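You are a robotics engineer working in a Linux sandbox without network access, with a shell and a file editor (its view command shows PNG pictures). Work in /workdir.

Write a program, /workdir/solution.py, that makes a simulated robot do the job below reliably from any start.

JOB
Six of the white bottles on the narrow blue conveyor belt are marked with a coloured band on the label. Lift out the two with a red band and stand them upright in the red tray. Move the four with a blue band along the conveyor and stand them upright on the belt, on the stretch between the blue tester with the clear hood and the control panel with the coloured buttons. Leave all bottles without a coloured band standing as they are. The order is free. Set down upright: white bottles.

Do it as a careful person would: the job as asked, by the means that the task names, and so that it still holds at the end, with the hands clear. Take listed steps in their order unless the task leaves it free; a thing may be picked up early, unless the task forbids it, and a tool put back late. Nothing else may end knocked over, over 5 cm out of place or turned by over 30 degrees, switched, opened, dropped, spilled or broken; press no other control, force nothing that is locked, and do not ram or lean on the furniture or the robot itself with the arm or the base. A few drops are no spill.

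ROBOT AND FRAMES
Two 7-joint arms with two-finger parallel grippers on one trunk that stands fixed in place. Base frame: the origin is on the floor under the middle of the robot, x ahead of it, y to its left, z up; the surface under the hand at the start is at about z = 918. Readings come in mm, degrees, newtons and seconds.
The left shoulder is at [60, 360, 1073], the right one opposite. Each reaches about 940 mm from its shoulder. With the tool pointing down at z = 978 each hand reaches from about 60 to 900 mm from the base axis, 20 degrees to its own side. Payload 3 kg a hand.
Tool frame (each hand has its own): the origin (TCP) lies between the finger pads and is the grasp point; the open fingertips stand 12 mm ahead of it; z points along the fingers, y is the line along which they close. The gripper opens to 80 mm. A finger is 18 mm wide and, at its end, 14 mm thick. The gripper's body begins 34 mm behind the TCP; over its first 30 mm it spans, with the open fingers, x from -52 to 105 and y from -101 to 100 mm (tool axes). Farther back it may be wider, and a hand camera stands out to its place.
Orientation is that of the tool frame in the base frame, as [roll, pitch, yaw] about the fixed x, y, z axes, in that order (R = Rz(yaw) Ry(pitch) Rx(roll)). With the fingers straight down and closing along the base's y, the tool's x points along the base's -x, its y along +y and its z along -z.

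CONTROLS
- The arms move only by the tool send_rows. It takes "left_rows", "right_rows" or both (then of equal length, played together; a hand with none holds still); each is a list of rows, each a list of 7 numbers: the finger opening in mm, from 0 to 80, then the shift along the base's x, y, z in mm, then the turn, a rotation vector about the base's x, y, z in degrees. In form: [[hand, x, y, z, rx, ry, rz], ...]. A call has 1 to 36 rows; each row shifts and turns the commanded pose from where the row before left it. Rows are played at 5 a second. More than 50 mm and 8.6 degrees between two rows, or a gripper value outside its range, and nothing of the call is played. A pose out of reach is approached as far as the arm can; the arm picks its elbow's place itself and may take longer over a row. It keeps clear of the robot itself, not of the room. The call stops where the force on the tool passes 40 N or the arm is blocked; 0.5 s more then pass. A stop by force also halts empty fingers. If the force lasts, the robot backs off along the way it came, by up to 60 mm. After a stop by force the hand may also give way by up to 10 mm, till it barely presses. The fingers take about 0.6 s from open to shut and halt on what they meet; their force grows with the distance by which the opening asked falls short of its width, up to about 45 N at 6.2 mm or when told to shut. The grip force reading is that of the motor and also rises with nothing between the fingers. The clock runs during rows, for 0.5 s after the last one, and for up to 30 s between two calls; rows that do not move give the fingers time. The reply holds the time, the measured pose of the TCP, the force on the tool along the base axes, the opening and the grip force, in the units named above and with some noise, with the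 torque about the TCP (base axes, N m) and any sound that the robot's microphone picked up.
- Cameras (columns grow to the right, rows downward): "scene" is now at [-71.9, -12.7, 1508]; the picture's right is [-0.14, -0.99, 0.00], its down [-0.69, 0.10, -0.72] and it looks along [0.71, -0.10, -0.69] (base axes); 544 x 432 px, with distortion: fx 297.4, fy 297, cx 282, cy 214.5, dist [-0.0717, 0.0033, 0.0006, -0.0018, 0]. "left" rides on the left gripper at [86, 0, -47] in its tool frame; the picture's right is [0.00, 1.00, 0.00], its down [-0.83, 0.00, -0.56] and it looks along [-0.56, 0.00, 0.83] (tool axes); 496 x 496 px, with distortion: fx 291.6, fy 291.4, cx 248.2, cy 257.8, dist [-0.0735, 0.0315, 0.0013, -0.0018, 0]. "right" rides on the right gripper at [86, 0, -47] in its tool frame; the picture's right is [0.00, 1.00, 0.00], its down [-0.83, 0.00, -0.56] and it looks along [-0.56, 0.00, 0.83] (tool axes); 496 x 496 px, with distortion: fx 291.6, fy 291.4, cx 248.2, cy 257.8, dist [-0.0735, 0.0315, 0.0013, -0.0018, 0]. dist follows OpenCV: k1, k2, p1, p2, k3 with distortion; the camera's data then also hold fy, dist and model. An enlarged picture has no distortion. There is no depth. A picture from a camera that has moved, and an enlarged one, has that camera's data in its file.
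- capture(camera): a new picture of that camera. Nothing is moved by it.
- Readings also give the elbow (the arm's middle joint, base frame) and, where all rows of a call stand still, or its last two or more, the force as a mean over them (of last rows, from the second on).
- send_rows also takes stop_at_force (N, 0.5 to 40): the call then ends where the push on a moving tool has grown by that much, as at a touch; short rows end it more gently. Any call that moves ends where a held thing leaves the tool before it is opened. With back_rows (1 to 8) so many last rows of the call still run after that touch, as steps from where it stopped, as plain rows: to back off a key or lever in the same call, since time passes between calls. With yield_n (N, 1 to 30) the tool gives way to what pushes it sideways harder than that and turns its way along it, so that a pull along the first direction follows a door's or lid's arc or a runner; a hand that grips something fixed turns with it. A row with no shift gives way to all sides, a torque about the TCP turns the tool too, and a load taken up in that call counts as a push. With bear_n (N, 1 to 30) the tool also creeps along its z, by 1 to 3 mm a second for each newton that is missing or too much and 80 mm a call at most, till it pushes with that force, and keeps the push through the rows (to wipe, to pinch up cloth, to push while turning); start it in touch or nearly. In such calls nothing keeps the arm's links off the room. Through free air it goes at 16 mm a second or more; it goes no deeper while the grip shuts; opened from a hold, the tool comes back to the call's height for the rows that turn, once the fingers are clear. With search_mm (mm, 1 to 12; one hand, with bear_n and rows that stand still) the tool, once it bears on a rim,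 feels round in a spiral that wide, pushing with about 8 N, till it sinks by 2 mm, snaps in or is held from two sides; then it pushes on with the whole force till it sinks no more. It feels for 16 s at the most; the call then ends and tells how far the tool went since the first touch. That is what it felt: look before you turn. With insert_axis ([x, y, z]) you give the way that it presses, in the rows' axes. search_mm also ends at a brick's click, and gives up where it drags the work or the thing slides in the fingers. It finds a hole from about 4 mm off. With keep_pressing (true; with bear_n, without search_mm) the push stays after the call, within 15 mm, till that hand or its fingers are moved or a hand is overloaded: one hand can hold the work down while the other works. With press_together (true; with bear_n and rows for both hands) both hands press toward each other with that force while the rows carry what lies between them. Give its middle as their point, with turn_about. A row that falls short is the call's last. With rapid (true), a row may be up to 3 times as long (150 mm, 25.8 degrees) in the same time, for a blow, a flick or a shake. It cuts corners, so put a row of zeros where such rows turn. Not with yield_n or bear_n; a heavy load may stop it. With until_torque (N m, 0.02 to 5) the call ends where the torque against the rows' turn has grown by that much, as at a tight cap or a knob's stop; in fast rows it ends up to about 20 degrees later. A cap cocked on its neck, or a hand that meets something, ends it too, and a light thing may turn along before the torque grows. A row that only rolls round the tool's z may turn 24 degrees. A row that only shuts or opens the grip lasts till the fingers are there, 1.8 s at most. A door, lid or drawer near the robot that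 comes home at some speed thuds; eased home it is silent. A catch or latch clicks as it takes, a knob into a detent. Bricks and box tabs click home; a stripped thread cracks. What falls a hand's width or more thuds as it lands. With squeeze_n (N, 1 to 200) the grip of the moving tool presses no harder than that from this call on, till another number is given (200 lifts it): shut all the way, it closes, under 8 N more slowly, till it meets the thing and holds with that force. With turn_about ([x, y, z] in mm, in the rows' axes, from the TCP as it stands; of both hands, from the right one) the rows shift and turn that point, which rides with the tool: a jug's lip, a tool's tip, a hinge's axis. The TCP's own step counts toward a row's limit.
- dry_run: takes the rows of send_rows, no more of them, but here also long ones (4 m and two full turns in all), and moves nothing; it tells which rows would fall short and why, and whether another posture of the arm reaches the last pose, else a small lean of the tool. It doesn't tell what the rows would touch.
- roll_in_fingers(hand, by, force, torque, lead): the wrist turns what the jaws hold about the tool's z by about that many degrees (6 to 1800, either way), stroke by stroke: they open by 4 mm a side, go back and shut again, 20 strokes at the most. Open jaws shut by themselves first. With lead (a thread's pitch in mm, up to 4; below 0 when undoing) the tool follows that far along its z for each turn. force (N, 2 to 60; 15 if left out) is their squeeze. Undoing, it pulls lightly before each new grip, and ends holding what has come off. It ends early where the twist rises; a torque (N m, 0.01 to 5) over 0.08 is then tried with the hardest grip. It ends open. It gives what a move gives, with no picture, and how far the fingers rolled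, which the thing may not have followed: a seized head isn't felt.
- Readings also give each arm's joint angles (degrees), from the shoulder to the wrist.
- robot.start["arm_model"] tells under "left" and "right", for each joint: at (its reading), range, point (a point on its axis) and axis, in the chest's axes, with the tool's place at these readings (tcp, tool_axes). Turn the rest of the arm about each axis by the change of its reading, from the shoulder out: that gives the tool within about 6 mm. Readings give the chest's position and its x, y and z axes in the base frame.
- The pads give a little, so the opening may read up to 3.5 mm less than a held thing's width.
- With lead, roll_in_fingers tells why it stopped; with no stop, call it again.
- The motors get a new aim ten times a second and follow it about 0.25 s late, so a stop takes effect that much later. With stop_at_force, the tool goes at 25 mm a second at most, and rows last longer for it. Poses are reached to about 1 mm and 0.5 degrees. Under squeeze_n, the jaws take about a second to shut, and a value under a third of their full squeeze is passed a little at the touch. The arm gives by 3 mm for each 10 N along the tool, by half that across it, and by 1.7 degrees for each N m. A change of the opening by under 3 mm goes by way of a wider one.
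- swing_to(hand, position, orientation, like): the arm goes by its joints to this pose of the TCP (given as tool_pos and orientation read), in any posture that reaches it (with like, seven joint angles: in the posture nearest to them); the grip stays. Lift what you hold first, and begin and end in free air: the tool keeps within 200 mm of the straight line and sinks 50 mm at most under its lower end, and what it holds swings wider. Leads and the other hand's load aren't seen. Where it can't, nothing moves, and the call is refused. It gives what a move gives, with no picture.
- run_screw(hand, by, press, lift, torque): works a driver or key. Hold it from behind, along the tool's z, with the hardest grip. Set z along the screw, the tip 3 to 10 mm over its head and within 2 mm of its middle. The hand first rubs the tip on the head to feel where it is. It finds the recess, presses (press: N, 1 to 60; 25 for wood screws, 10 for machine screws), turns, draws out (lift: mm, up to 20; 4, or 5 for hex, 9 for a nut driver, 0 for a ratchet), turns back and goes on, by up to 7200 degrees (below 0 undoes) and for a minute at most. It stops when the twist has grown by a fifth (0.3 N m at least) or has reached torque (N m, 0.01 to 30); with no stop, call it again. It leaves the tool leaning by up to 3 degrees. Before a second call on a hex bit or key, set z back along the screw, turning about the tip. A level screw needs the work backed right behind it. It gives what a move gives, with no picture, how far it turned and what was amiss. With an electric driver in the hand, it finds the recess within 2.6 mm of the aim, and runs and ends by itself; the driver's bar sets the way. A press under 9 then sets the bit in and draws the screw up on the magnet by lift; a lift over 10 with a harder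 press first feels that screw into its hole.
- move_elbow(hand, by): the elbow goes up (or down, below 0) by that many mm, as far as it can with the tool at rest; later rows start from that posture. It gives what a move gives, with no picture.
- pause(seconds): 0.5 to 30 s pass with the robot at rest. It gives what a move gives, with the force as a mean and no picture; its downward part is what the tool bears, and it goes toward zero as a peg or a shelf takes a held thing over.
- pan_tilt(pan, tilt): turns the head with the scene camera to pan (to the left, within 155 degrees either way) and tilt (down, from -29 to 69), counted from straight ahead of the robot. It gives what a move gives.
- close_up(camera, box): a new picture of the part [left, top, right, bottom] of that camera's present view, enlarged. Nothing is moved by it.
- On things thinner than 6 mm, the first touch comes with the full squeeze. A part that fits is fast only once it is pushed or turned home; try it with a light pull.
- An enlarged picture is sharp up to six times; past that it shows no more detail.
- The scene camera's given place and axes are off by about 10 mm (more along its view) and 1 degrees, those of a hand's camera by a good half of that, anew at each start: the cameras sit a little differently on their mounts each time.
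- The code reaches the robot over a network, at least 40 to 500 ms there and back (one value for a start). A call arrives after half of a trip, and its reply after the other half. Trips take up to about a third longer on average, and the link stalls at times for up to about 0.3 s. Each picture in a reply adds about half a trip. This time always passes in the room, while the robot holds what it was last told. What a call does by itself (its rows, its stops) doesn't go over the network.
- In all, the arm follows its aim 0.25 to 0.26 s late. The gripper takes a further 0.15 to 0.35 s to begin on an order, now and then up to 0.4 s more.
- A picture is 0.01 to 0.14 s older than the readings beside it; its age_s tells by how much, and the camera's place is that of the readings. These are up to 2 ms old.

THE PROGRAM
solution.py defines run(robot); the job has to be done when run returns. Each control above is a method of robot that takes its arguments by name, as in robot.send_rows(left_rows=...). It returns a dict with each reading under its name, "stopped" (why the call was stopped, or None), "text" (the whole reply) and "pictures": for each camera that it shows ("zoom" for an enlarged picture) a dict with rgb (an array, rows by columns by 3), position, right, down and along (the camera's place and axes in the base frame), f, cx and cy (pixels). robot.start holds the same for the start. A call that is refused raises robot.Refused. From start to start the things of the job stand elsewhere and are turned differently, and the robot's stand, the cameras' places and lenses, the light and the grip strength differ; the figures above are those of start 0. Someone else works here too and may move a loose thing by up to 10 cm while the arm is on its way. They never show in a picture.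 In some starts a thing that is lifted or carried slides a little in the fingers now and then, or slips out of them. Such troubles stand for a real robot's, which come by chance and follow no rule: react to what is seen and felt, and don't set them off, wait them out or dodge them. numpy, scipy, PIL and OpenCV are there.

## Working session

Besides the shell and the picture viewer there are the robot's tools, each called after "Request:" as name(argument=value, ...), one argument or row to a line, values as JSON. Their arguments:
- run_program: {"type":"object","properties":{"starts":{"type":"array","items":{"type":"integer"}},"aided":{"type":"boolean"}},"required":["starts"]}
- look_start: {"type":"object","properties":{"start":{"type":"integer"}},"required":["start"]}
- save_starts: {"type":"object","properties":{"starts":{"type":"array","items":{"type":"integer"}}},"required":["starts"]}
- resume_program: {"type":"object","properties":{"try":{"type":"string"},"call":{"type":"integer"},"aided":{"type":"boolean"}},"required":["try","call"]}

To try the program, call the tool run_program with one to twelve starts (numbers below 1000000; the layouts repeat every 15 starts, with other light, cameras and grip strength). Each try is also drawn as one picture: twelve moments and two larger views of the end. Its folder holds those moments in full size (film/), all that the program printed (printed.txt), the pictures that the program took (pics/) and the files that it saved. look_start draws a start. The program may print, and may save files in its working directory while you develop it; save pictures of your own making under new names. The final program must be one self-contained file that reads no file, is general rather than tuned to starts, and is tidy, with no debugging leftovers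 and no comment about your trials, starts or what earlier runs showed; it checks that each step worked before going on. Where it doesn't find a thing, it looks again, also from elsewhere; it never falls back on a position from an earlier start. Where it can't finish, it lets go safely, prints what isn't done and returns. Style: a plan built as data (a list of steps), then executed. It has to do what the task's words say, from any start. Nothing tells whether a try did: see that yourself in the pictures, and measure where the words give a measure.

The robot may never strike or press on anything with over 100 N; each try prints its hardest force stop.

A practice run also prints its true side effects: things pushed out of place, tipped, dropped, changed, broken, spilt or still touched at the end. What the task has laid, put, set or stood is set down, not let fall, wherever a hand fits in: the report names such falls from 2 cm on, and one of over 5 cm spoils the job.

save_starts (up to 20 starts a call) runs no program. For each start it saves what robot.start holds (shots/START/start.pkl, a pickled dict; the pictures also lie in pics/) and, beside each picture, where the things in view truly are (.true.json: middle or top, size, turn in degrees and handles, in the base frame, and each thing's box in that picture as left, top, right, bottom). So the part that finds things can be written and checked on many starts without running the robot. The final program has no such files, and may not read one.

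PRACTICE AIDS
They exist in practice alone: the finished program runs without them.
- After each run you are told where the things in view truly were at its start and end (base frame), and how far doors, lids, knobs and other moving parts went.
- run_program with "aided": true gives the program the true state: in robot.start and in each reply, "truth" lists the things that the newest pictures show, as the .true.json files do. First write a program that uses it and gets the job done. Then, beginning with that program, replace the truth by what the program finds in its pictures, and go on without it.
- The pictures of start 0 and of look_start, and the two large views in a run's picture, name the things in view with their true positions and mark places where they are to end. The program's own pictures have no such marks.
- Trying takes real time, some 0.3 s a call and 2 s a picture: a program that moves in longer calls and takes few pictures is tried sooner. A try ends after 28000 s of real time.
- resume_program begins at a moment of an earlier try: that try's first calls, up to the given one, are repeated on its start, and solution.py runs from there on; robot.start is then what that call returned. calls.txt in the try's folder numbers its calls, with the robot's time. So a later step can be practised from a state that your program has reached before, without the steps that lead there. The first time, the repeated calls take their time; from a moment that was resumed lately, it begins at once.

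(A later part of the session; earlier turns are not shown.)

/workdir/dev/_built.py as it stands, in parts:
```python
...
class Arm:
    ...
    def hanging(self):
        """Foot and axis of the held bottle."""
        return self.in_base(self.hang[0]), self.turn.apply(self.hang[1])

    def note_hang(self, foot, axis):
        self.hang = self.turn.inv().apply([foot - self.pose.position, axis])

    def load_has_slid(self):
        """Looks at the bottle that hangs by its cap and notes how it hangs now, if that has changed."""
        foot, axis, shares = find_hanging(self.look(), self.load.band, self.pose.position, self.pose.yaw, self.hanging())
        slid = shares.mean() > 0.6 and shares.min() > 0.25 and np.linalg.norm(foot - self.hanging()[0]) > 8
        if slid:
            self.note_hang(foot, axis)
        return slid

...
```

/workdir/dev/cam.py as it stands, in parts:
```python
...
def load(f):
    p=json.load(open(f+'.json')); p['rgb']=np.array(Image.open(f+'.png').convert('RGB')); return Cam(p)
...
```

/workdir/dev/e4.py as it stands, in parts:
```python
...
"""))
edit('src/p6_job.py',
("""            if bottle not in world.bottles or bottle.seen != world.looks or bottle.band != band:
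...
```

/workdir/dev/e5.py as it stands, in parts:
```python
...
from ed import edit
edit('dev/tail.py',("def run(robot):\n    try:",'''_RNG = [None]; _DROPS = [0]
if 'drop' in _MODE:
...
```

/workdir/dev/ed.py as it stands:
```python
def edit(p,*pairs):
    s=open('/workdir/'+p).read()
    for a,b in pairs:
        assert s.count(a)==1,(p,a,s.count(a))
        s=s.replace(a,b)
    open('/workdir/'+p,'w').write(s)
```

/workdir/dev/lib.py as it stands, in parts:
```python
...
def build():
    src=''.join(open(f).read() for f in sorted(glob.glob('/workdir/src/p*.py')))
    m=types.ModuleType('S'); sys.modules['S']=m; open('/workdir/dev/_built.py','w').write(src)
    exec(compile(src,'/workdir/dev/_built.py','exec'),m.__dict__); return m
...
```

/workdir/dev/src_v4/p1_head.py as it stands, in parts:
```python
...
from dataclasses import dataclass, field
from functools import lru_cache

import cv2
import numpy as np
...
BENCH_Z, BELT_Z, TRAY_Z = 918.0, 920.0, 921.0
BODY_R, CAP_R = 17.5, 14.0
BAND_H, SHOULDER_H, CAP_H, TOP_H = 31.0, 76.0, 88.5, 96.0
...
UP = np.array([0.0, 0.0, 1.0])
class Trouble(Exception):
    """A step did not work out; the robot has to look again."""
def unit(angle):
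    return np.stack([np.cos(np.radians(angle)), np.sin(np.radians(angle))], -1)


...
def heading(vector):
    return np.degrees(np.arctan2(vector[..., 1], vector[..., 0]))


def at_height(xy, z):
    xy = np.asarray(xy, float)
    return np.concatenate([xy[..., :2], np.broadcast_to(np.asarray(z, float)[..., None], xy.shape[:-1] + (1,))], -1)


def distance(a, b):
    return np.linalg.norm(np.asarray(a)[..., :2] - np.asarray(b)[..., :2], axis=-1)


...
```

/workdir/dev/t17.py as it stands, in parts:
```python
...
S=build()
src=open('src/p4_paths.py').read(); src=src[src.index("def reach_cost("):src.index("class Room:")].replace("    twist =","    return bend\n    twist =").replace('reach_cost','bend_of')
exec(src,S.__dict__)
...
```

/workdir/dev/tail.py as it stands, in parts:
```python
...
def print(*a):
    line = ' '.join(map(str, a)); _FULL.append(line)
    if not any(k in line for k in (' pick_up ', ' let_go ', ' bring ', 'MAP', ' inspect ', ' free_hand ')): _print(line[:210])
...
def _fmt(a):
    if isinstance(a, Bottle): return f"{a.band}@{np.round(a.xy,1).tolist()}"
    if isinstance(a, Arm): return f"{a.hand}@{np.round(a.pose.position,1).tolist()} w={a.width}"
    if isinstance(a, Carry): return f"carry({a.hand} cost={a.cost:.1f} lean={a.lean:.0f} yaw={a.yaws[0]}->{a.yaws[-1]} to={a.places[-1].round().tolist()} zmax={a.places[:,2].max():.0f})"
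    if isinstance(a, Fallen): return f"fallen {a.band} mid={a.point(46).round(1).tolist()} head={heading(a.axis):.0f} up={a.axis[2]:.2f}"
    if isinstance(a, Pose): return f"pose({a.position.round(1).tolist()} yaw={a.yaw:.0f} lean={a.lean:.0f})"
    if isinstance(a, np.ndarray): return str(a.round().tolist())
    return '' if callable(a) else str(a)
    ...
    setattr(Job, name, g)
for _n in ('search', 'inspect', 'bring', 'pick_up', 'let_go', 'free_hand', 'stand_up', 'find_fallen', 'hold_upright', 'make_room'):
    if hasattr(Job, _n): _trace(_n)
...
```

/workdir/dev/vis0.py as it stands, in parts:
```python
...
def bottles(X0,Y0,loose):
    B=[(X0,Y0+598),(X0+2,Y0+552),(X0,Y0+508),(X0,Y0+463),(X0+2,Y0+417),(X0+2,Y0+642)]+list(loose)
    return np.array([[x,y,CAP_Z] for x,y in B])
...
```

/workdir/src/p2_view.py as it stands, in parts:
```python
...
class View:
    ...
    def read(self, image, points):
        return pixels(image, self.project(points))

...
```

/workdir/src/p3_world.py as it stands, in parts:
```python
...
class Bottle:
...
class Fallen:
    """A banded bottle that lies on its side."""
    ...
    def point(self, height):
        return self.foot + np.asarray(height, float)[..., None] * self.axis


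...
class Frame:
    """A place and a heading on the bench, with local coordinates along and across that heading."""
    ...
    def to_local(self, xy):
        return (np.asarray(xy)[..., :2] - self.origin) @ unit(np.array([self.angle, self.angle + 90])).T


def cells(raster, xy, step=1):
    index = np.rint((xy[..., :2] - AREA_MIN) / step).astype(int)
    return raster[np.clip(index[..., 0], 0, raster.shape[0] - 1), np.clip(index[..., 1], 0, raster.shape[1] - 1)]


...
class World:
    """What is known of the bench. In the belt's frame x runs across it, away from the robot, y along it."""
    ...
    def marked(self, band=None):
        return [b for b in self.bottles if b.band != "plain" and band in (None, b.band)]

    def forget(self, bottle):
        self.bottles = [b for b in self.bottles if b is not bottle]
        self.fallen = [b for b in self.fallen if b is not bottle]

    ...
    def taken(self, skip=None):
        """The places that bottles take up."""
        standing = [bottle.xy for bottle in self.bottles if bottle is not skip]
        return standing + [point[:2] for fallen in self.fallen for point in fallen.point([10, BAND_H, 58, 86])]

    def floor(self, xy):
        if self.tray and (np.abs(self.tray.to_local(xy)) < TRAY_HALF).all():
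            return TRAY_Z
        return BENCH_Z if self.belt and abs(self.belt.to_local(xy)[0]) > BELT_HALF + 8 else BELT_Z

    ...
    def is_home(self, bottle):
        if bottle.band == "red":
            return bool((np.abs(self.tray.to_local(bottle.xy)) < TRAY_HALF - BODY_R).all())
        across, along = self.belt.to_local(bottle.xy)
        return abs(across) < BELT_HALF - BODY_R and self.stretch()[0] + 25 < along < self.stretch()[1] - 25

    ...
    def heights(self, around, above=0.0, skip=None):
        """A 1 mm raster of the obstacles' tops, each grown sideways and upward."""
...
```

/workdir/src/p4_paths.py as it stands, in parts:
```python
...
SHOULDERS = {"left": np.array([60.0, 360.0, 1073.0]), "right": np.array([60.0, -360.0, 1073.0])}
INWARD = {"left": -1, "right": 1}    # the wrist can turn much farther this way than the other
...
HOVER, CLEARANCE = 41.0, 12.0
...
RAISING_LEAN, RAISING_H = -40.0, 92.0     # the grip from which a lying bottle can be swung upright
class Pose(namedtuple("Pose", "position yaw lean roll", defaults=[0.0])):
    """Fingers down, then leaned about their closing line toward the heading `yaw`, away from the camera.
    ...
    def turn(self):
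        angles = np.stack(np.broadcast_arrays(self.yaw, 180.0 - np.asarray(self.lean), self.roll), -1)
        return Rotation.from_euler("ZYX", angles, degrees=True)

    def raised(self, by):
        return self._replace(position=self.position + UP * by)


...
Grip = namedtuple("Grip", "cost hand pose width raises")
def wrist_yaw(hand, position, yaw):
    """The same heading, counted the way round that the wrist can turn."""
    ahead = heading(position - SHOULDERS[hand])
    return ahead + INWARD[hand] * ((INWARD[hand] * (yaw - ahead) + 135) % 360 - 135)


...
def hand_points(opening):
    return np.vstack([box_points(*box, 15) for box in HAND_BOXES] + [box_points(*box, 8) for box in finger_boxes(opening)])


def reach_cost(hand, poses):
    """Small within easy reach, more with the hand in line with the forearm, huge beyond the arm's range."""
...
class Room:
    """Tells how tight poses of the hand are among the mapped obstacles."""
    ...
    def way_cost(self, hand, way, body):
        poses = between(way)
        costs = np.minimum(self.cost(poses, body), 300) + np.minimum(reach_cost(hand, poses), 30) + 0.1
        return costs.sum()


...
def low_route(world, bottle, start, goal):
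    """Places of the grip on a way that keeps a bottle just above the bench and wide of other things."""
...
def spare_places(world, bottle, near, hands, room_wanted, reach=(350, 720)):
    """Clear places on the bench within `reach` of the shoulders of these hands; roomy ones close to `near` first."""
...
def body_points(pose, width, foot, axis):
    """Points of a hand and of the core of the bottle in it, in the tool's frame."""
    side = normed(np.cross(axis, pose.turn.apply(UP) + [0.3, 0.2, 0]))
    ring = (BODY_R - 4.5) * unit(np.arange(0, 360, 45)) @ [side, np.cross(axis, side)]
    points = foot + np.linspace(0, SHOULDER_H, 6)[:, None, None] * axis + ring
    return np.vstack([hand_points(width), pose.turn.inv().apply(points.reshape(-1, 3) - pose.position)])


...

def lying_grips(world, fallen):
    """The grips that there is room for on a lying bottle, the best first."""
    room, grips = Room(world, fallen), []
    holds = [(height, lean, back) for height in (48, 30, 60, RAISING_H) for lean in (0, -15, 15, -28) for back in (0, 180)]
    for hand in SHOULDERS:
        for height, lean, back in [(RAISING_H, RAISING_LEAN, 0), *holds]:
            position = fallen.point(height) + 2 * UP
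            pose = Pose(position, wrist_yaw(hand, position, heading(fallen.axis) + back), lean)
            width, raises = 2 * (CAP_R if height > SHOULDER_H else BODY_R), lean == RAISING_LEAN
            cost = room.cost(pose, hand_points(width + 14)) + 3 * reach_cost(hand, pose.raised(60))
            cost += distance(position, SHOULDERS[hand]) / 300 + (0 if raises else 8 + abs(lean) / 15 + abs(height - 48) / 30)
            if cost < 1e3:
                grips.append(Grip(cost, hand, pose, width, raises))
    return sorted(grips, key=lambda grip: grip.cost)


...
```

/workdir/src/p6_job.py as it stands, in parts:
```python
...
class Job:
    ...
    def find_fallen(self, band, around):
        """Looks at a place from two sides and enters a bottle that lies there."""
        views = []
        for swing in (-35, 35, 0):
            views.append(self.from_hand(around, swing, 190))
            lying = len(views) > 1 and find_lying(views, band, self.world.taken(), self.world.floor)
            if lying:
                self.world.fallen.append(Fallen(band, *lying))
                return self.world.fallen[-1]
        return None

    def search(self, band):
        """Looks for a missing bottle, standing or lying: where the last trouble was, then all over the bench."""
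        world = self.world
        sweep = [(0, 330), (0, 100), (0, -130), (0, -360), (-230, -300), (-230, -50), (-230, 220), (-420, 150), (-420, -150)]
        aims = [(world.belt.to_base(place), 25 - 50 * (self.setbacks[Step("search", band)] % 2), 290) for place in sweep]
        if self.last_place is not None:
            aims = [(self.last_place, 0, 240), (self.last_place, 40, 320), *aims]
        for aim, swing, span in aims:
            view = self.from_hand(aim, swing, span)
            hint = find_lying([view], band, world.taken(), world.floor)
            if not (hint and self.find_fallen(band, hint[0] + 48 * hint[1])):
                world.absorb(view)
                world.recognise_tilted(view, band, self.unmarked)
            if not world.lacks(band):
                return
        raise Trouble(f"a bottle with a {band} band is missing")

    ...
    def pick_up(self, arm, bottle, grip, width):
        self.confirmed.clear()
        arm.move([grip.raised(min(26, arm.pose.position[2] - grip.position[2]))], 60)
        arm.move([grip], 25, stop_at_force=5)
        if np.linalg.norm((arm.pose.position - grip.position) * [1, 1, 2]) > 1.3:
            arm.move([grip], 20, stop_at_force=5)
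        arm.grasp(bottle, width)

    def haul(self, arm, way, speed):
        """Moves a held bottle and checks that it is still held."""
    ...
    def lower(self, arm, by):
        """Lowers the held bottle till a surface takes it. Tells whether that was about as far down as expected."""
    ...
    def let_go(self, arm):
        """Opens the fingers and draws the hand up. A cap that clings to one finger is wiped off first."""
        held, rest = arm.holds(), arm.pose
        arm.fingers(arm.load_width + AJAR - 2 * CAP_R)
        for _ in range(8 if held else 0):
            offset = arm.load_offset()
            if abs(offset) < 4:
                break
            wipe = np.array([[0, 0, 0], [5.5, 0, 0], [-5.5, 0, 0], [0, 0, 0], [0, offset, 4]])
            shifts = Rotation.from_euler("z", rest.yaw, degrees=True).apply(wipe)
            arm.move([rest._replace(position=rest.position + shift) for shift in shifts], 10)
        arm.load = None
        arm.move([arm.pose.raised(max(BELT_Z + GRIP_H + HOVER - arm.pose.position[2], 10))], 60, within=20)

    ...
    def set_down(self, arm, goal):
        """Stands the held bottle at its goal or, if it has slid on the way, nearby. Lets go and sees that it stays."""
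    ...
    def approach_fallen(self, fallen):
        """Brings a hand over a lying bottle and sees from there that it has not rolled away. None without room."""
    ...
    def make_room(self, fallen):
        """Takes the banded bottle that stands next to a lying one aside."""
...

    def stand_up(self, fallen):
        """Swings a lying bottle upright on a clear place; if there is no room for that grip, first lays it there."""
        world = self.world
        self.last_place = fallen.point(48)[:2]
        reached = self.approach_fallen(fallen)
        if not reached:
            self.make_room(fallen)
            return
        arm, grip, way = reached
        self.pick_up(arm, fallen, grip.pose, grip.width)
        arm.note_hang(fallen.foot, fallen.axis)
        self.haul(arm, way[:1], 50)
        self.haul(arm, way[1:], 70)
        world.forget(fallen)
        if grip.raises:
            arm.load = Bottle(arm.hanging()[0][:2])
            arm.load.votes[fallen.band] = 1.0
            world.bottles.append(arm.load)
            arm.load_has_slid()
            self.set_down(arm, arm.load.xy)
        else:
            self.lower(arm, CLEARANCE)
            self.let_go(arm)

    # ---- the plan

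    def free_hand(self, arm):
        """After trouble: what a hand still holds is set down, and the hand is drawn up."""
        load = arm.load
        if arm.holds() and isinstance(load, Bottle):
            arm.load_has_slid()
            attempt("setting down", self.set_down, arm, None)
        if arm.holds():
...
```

```bash
cd /workdir; sed -n '/TEST DROP/,$p' runs/026_start98/full.txt | cut -c1-200 | head -40; ls runs/026_start98 | head -30;  sed -n '/TEST DROP/,$p' runs/026_start99/full.txt | cut -c1-200 | grep -v "pick_up\|let_go\|free_hand"| head -24; grep -h "stand_up\|pick_up.*fallen" runs/026_start9[467]/full.txt | cut -c1-200
```

```text
  #96 TEST DROP blue@[735.5, -222.3] [ 735. -230. 1022.]
bring: test drop
  #98 t=207.2 free_hand left@[327.9, 538.6, 1219.1] w=41.8
  #98 t=207.2 free_hand right@[733.5, -284.6, 1021.8] w=32.7
  #98 t=207.2 let_go right@[733.5, -284.6, 1021.8] w=32.7
  #100 t=210.9 search blue
  #104 t=220.7 find_fallen blue [712.0, -287.0, 938.0]
  #108 t=227.9 stand_up fallen blue mid=[712.4, -285.6, 937.5] head=-122 up=0.00
  #112 t=232.5 pick_up right@[712.1, -287.4, 1013.3] w=48.5 fallen blue mid=[712.4, -285.6, 937.5] head=-122 up=0.00 pose([711.3, -287.2, 939.5] yaw=58 lean=0) 35.0
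  #119 t=250.1 let_go right@[611.0, -259.6, 938.5] w=34.5
      #121 CLINGS -7.0
  #124 t=260.5 search blue
  #128 t=272.4 find_fallen blue [612.0, -260.0, 936.0]
  #132 t=279.8 stand_up fallen blue mid=[609.8, -258.6, 935.5] head=-35 up=0.00
  #136 t=285.7 pick_up right@[611.1, -259.7, 1010.4] w=48.9 fallen blue mid=[609.8, -258.6, 935.5] head=-35 up=0.00 pose([611.5, -259.7, 937.5] yaw=-35 lean=0) 35.0
  #143 t=299.6 let_go right@[609.6, -260.5, 937.5] w=34.1
  #146 t=305.3 search blue
  #148 t=308.0 find_fallen blue [609.0, -262.0, 936.0]
  #152 t=315.3 stand_up fallen blue mid=[607.0, -260.4, 935.5] head=-35 up=0.00
  #156 t=321.1 pick_up right@[607.9, -263.4, 1011.6] w=49.0 fallen blue mid=[607.0, -260.4, 935.5] head=-35 up=0.00 pose([608.6, -261.5, 937.5] yaw=-35 lean=0) 35.0
  #162 t=334.0 let_go right@[610.3, -260.1, 937.4] w=34.4
  #165 t=339.6 search blue
  #167 t=342.3 find_fallen blue [612.0, -261.0, 936.0]
  #171 t=349.4 stand_up fallen blue mid=[609.4, -259.7, 935.5] head=-34 up=0.00
  #175 t=355.6 pick_up right@[611.7, -259.7, 1013.6] w=49.0 fallen blue mid=[609.4, -259.7, 935.5] head=-34 up=0.00 pose([611.1, -260.8, 937.5] yaw=-34 lean=0) 35.0
  #182 t=370.0 let_go right@[610.8, -260.2, 937.3] w=34.5
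  #185 t=375.5 search blue
  #187 t=378.2 find_fallen blue [612.0, -261.0, 936.0]
  #191 t=385.5 stand_up fallen blue mid=[609.7, -259.4, 935.5] head=-35 up=0.00
  #195 t=391.5 pick_up right@[611.9, -260.7, 1013.0] w=49.0 fallen blue mid=[609.7, -259.4, 935.5] head=-35 up=0.00 pose([611.3, -260.5, 937.5] yaw=-35 lean=0) 35.0
  #201 t=404.4 let_go right@[610.0, -258.8, 937.2] w=34.2
  #204 t=410.0 search blue
  #206 t=412.9 find_fallen blue [610.0, -258.0, 936.0]
  #210 t=420.1 stand_up fallen blue mid=[607.8, -257.1, 935.5] head=-35 up=0.00
  #214 t=426.1 pick_up right@[607.5, -259.6, 1014.1] w=49.2 fallen blue mid=[607.8, -257.1, 935.5] head=-35 up=0.00 pose([609.5, -258.2, 937.5] yaw=-35 lean=0) 35.0
  #221 t=439.9 let_go right@[610.1, -259.3, 937.7] w=34.4
  #224 t=445.3 search blue
  #226 t=448.2 find_fallen blue [610.0, -258.0, 936.0]
  #230 t=455.5 stand_up fallen blue mid=[608.0, -257.7, 935.5] head=-34 up=0.00
  #234 t=461.4 pick_up right@[608.3, -260.7, 1011.9] w=49.4 fallen blue mid=[608.0, -257.7, 935.5] head=-34 up=0.00 pose([609.6, -258.8, 937.5] yaw=-34 lean=0) 35.0
calls.txt
film
film.png
full.txt
log.pkl
pics
printed.txt
solution.py
start.pkl
state_100.txt
state_108.txt
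state_124.txt
state_132.txt
state_146.txt
state_152.txt
state_165.txt
state_171.txt
state_185.txt
state_191.txt
state_204.txt
state_210.txt
state_224.txt
state_230.txt
state_244.txt
state_250.txt
state_264.txt
state_270.txt
state_284.txt
state_290.txt
state_304.txt
  #160 TEST DROP blue@[633.7, 100.1] [ 639.   77. 1020.]
bring: test drop
  #164 t=289.5 search blue
  #166 t=292.6 bring blue@[642.6, 78.1]
      #185 HANG slide/off/tilt [7.0, 4.0, 0.0, 0.9, 0.7] shares [0.88, 0.67, 0.96, 0.73, 0.58] at [737.0, -170.0, 1023.0]
  #187 TEST DROP blue@[736.8, -169.5] [ 751. -197. 1022.]
bring: test drop
  #191 t=333.6 search blue
  #195 t=343.3 find_fallen blue [756.0, -257.0, 936.0]
  #199 t=349.8 stand_up fallen blue mid=[754.9, -255.8, 937.5] head=-71 up=0.00
  #212 t=381.2 search blue
  #214 t=383.9 find_fallen blue [634.0, -341.0, 936.0]
  #218 t=390.5 stand_up fallen blue mid=[632.2, -339.3, 935.5] head=-42 up=0.00
  #232 t=413.4 search blue
  #234 t=416.1 find_fallen blue [620.0, -329.0, 936.0]
  #238 t=422.6 stand_up fallen blue mid=[618.0, -327.9, 935.5] head=-43 up=0.00
  #251 t=444.5 search blue
  #253 t=447.2 find_fallen blue [623.0, -330.0, 936.0]
  #257 t=453.7 stand_up fallen blue mid=[620.2, -329.2, 935.5] head=-43 up=0.00
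  #270 t=475.7 search blue
  #272 t=478.4 find_fallen blue [620.0, -330.0, 936.0]
  #276 t=484.9 stand_up fallen blue mid=[618.8, -329.2, 935.5] head=-43 up=0.00
      #288 CLINGS 3.6
  #289 t=507.2 search blue
  #104 t=166.1 stand_up fallen red mid=[331.7, 9.3, 938.5] head=156 up=0.00
  #108 t=174.2 pick_up left@[329.7, 9.4, 1015.9] w=48.7 fallen red mid=[331.7, 9.3, 938.5] head=156 up=0.00 pose([329.9, 10.1, 940.5] yaw=-204 lean=0) 35.0
  #125 t=208.8 stand_up fallen red mid=[530.5, 162.6, 935.5] head=-113 up=0.00
  #129 t=214.8 pick_up left@[510.8, 120.5, 1012.2] w=42.3 fallen red mid=[530.5, 162.6, 935.5] head=-113 up=0.00 pose([512.5, 120.2, 937.5] yaw=-113 lean=-40) 28.0
  #56 t=100.2 stand_up fallen red mid=[620.4, -161.1, 938.5] head=-75 up=0.00
  #60 t=104.5 pick_up right@[631.1, -205.3, 1016.3] w=41.7 fallen red mid=[620.4, -161.1, 938.5] head=-75 up=0.00 pose([632.4, -205.5, 940.5] yaw=105 lean=0) 28.0
  #80 t=159.8 stand_up fallen red mid=[424.0, 21.0, 935.5] head=-2 up=0.00
  #86 t=171.0 pick_up right@[469.5, 20.1, 1013.7] w=42.0 fallen red mid=[424.0, 21.0, 935.5] head=-2 up=0.00 pose([470.0, 19.4, 937.5] yaw=-2 lean=-40) 28.0
  #51 t=94.6 stand_up fallen blue mid=[683.7, -38.6, 935.5] head=-174 up=0.00
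  #55 t=101.0 pick_up right@[670.4, -40.0, 1013.1] w=48.8 fallen blue mid=[683.7, -38.6, 935.5] head=-174 up=0.00 pose([669.8, -40.1, 937.5] yaw=186 lean=0) 35.0
  #71 t=139.3 stand_up fallen blue mid=[391.0, 94.4, 935.5] head=147 up=0.00
  #77 t=151.7 pick_up left@[388.8, 96.0, 1011.4] w=48.9 fallen blue mid=[391.0, 94.4, 935.5] head=147 up=0.00 pose([389.3, 95.4, 937.5] yaw=-213 lean=0) 35.0
  #92 t=181.0 stand_up fallen blue mid=[482.3, 151.6, 935.5] head=-118 up=0.00
  #96 t=187.4 pick_up left@[460.5, 111.5, 1013.2] w=41.7 fallen blue mid=[482.3, 151.6, 935.5] head=-118 up=0.00 pose([460.9, 110.9, 937.5] yaw=-118 lean=-40) 28.0
```

```bash
cd /workdir; python3 - <<'EOF'
import re
s=open('src/p4_paths.py').read()
a=s.index('def lying_grips(world, fallen):')
new='''def lying_grip(room, hand, fallen, height=RAISING_H, lean=RAISING_LEAN, back=0):
    position = fallen.point(height) + 2 * UP
    pose = Pose(position, wrist_yaw(hand, position, heading(fallen.axis) + back), lean)
    width, raises = 2 * (CAP_R if height > SHOULDER_H else BODY_R), lean == RAISING_LEAN
    cost = room.cost(pose, hand_points(width + 14)) + 3 * reach_cost(hand, pose.raised(60))
    cost += distance(position, SHOULDERS[hand]) / 300 + (0 if raises else 8 + abs(lean) / 15 + abs(height - 48) / 30)
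    return Grip(cost, hand, pose, width, raises)


def lying_grips(world, fallen):
    """The grips that there is room for on a lying bottle, the best first."""
    room = Room(world, fallen)
    holds = [(), *product((48, 30, 60, RAISING_H), (0, -15, 15, -28), (0, 180))]
    grips = [lying_grip(room, hand, fallen, *hold) for hand in SHOULDERS for hold in holds]
    return sorted((grip for grip in grips if grip.cost < 1e3), key=lambda grip: grip.cost)


def righting_way(world, fallen, grip):
    """From a grip on a lying bottle to a clear place, where it ends upright or, at least, ready to be raised."""
    room, hand, start = Room(world, fallen), grip.hand, grip.pose
    spots = spare_places(world, fallen, start.position, [hand], 150, (470, 560))[::50]
    body = body_points(start, grip.width, fallen.foot, fallen.axis)
    pitch = np.degrees(np.arcsin(fallen.axis[2])) * np.cos(np.radians(start.yaw - heading(fallen.axis)))
    held_at, ways = (start.position - fallen.foot) @ fallen.axis, []
    for (rank, spot), twist, lift in product(enumerate(spots), (0, 45, -45, 90), (CLEARANCE, 50, 115)):
        axis = at_height(unit(heading(spot - SHOULDERS[hand][:2]) + INWARD[hand] * twist), 0.0)
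        yaw = wrist_yaw(hand, at_height(spot, 0.0), start.yaw + heading(axis) - heading(fallen.axis))
        lifted = start.raised(lift)
        arrived = lifted._replace(position=at_height(spot, lifted.position[2]))
        laid = Pose(at_height(spot, BENCH_Z + BODY_R + 2 + CLEARANCE), yaw, start.lean - pitch)
        way, cost = [lifted, arrived, laid._replace(position=arrived.position), laid], lift / 10 + rank / 2
        if grip.raises:
            way[-1:] = [Pose(at_height(spot, BENCH_Z + CLEARANCE + RAISING_H * up + BODY_R * flat), yaw, laid.lean + angle)
                        for angle in range(15, 91, 15) for flat, up in [unit(angle)]]
        else:
            relaid = Fallen(fallen.band, at_height(spot, BENCH_Z + BODY_R) - held_at * axis, axis)
            cost += 5 * min(lying_grip(room, either, relaid).cost for either in SHOULDERS)
        ways.append((cost + room.way_cost(hand, way, body), way))
    cost, way = min(ways, key=lambda pair: pair[0])
    return way if cost < 300 else None


'''
open('src/p4_paths.py','w').write(s[:a]+new)
s=open('src/p6_job.py').read()
a=s.index('    def stand_up(self, fallen):'); b=s.index('    # ---- the plan')
new='''    def move_fallen(self, fallen, arm, grip, way):
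        """Takes a lying bottle to a clear place and stands it up there or, if the grip won't allow that, lays it down."""
        world = self.world
        self.pick_up(arm, fallen, grip.pose, grip.width)
        arm.note_hang(fallen.foot, fallen.axis)
        self.haul(arm, way[:1], 50)
        self.haul(arm, way[1:], 70)
        world.forget(fallen)
        foot, axis = arm.hanging()
        if grip.raises:
            arm.load = Bottle(foot[:2])
            arm.load.votes[fallen.band] = 1.0
            world.bottles.append(arm.load)
            arm.load_has_slid()
            self.set_down(arm, foot[:2])
        else:
            self.lower(arm, CLEARANCE)
            self.let_go(arm)
            lying = self.find_fallen(fallen.band, foot + 48 * axis)
            if not lying:
                raise Trouble("the bottle does not lie where it was laid")
            fallen.foot, fallen.axis = lying
            world.fallen.append(fallen)

    def stand_up(self, fallen):
        """Gets a lying bottle upright, if need be after making room for the hand."""
        for _ in range(4):
            self.last_place = fallen.point(48)[:2]
            reached = self.approach_fallen(fallen)
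            if reached:
                self.move_fallen(fallen, *reached)
            else:
                self.make_room(fallen)
            if fallen not in self.world.fallen:
                return
        raise Trouble("the bottle does not get upright")

'''
open('src/p6_job.py','w').write(s[:a]+new+s[b:])
import sys; sys.path.insert(0,'dev')
from ed import edit
edit('src/p1_head.py',("from functools import lru_cache\n","from functools import lru_cache\nfrom itertools import product\n"))
edit('src/p6_job.py',
('''        """Looks at a place from two sides and enters a bottle that lies there."""''','''        """Looks at a place from two sides. Gives foot and axis of a bottle that lies there."""'''),
("""                self.world.fallen.append(Fallen(band, *lying))
                return self.world.fallen[-1]
""","""                return lying
"""),
("""            if not (hint and self.find_fallen(band, hint[0] + 48 * hint[1])):
""","""            lying = hint and self.find_fallen(band, hint[0] + 48 * hint[1])
            if lying:
                world.fallen.append(Fallen(band, *lying))
            else:
"""),
("held, rest = arm.holds(), arm.pose","by_cap, rest = arm.holds() and isinstance(arm.load, Bottle), arm.pose"),
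("range(8 if held else 0)","range(8 if by_cap else 0)"))
edit('dev/tail.py',("'hold_upright', 'make_room')","'hold_upright', 'make_room', 'move_fallen')"),
("    if isinstance(a, Pose): return","    if isinstance(a, Grip): return f\"grip({a.hand} cost={a.cost:.1f} raises={a.raises})\"\n    if isinstance(a, list): return 'way to ' + _fmt(a[-1])\n    if isinstance(a, Pose): return"))
EOF
cat > dev/t27.py <<'EOF'
# offline: for random lying bottles in saved maps, does the chain of grips end upright?
import sys, ast, time; sys.path.insert(0,'dev')
from lib import *; S=build()
from collections import Counter
rng=np.random.default_rng(int(sys.argv[1])); C=Counter(); T=[]; bad=[]
files=sorted(glob.glob('runs/02[56]*/state_*.txt')+glob.glob('runs/018*/state_*.txt'))
def world(f):
    d=ast.literal_eval(open(f).read()); w=S.World()
    w.belt=S.Frame(np.array(d['belt'][:2]),d['belt'][2]); w.tray=S.Frame(np.array(d['tray'][:2]),d['tray'][2]); w.tester_y,w.panel_y=d['ends']
    for x,y,b in d['bottles']:
        w.bottles.append(S.Bottle(np.array([x,y]),2.)); w.bottles[-1].votes[b]=1.
    return w
for n in range(int(sys.argv[2])):
    f=files[rng.integers(len(files))]; w=world(f)
    todo=[b for b in w.marked() if not w.is_home(b)]
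    if not todo: continue
    b=min(todo,key=lambda b:w.belt.to_local(b.xy).sum()) if rng.random()<.5 else todo[rng.integers(len(todo))]
    homes=[h for h in w.homes(b.band) if S.distance(w.taken(b),h).min()>56]
    route=S.low_route(w,b,b.xy,homes[0]); w.forget(b); H=w.heights(S.BODY_R-1)
    for _ in range(100):
        k=rng.integers(2,len(route)); ax=S.at_height(S.unit(rng.uniform(0,360)),0.)
        foot=route[k,:2]+ax[:2]*rng.uniform(10,30)+rng.normal(0,15,2)
        fl=S.Fallen(b.band,S.at_height(foot,w.floor(foot+48*ax[:2])+17.5),ax)
        if (S.cells(H,fl.point([12,30,48,66,84]))<=921).all(): break
    w.fallen.append(fl); chain=''; t=time.time(); p0=fl.point(48).copy()
    for _ in range(4):
        got=None
        for g in S.lying_grips(w,fl)[:10]:
            way=S.righting_way(w,fl,g)
            if way: got=g; break
        if not got:
            near=[x for x in w.marked() if S.distance(x.xy,fl.point(48))<140]
            if not near: chain+='X'; break
            x=min(near,key=lambda x:S.distance(x.xy,fl.point(48))); mid=fl.point(48)[:2]
            hand=min(S.SHOULDERS,key=lambda h:S.distance(S.SHOULDERS[h],mid))
            x.xy=next(p for p in S.spare_places(w,x,mid,[hand],100) if S.distance(p,mid)>170); chain+='m'; continue
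        if got.raises: chain+='R'; break
        chain+='l'; end=way[-1]; turn=end.turn*got.pose.turn.inv()
        ax=turn.apply(fl.axis); fl.foot=end.position+turn.apply(fl.foot-got.pose.position); fl.foot[2]=935.5; fl.axis=ax
    C[chain]+=1; T.append(time.time()-t)
    if chain[-1]!='R': bad.append((chain,'tray' if w.floor(p0)==921 else '',w.belt.to_local(p0).round().tolist(),round(w.tester_y),round(float(S.heading(fl.axis))),round(float(np.max(np.abs(w.tray.to_local(p0))-S.TRAY_HALF))),b.band))
print(C.most_common(),'time',np.percentile(T,[50,100]))
for x in bad: print(x)
EOF
time python3 dev/t27.py 0 200
```

```text
[('lR', 80), ('R', 61), ('X', 11), ('mlR', 2), ('mmX', 2), ('mmmX', 1), ('mmlR', 1), ('mX', 1)] time [0.43 1.41]
('X', '', [21.0, -130.0], -28, 45, 186, 'blue')
('mmmX', '', [-53.0, 16.0], -130, -60, 332, 'blue')
('mmX', '', [37.0, 175.0], 22, 71, 243, 'blue')
('X', '', [-6.0, -21.0], 22, -98, 244, 'blue')
('X', '', [21.0, -91.0], 22, -46, 284, 'blue')
('X', '', [-189.0, 265.0], -28, 174, 385, 'blue')
('X', '', [1.0, -240.0], 22, -61, 297, 'blue')
('mX', '', [10.0, -134.0], -28, 47, 232, 'blue')
('X', '', [-9.0, -293.0], -79, 90, 142, 'blue')
('X', '', [-6.0, -122.0], -79, 74, 391, 'blue')
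('mmX', '', [-70.0, 277.0], -28, 32, 469, 'blue')
('X', '', [-236.0, -55.0], -28, -151, 35, 'blue')
('X', 'tray', [-266.0, -148.0], 22, -57, -44, 'red')
('X', '', [-11.0, -239.0], -130, 74, 210, 'blue')
('X', '', [46.0, -253.0], 22, 51, 344, 'blue')
real	1m15.330s
user	1m15.147s
sys	0m0.166s
```

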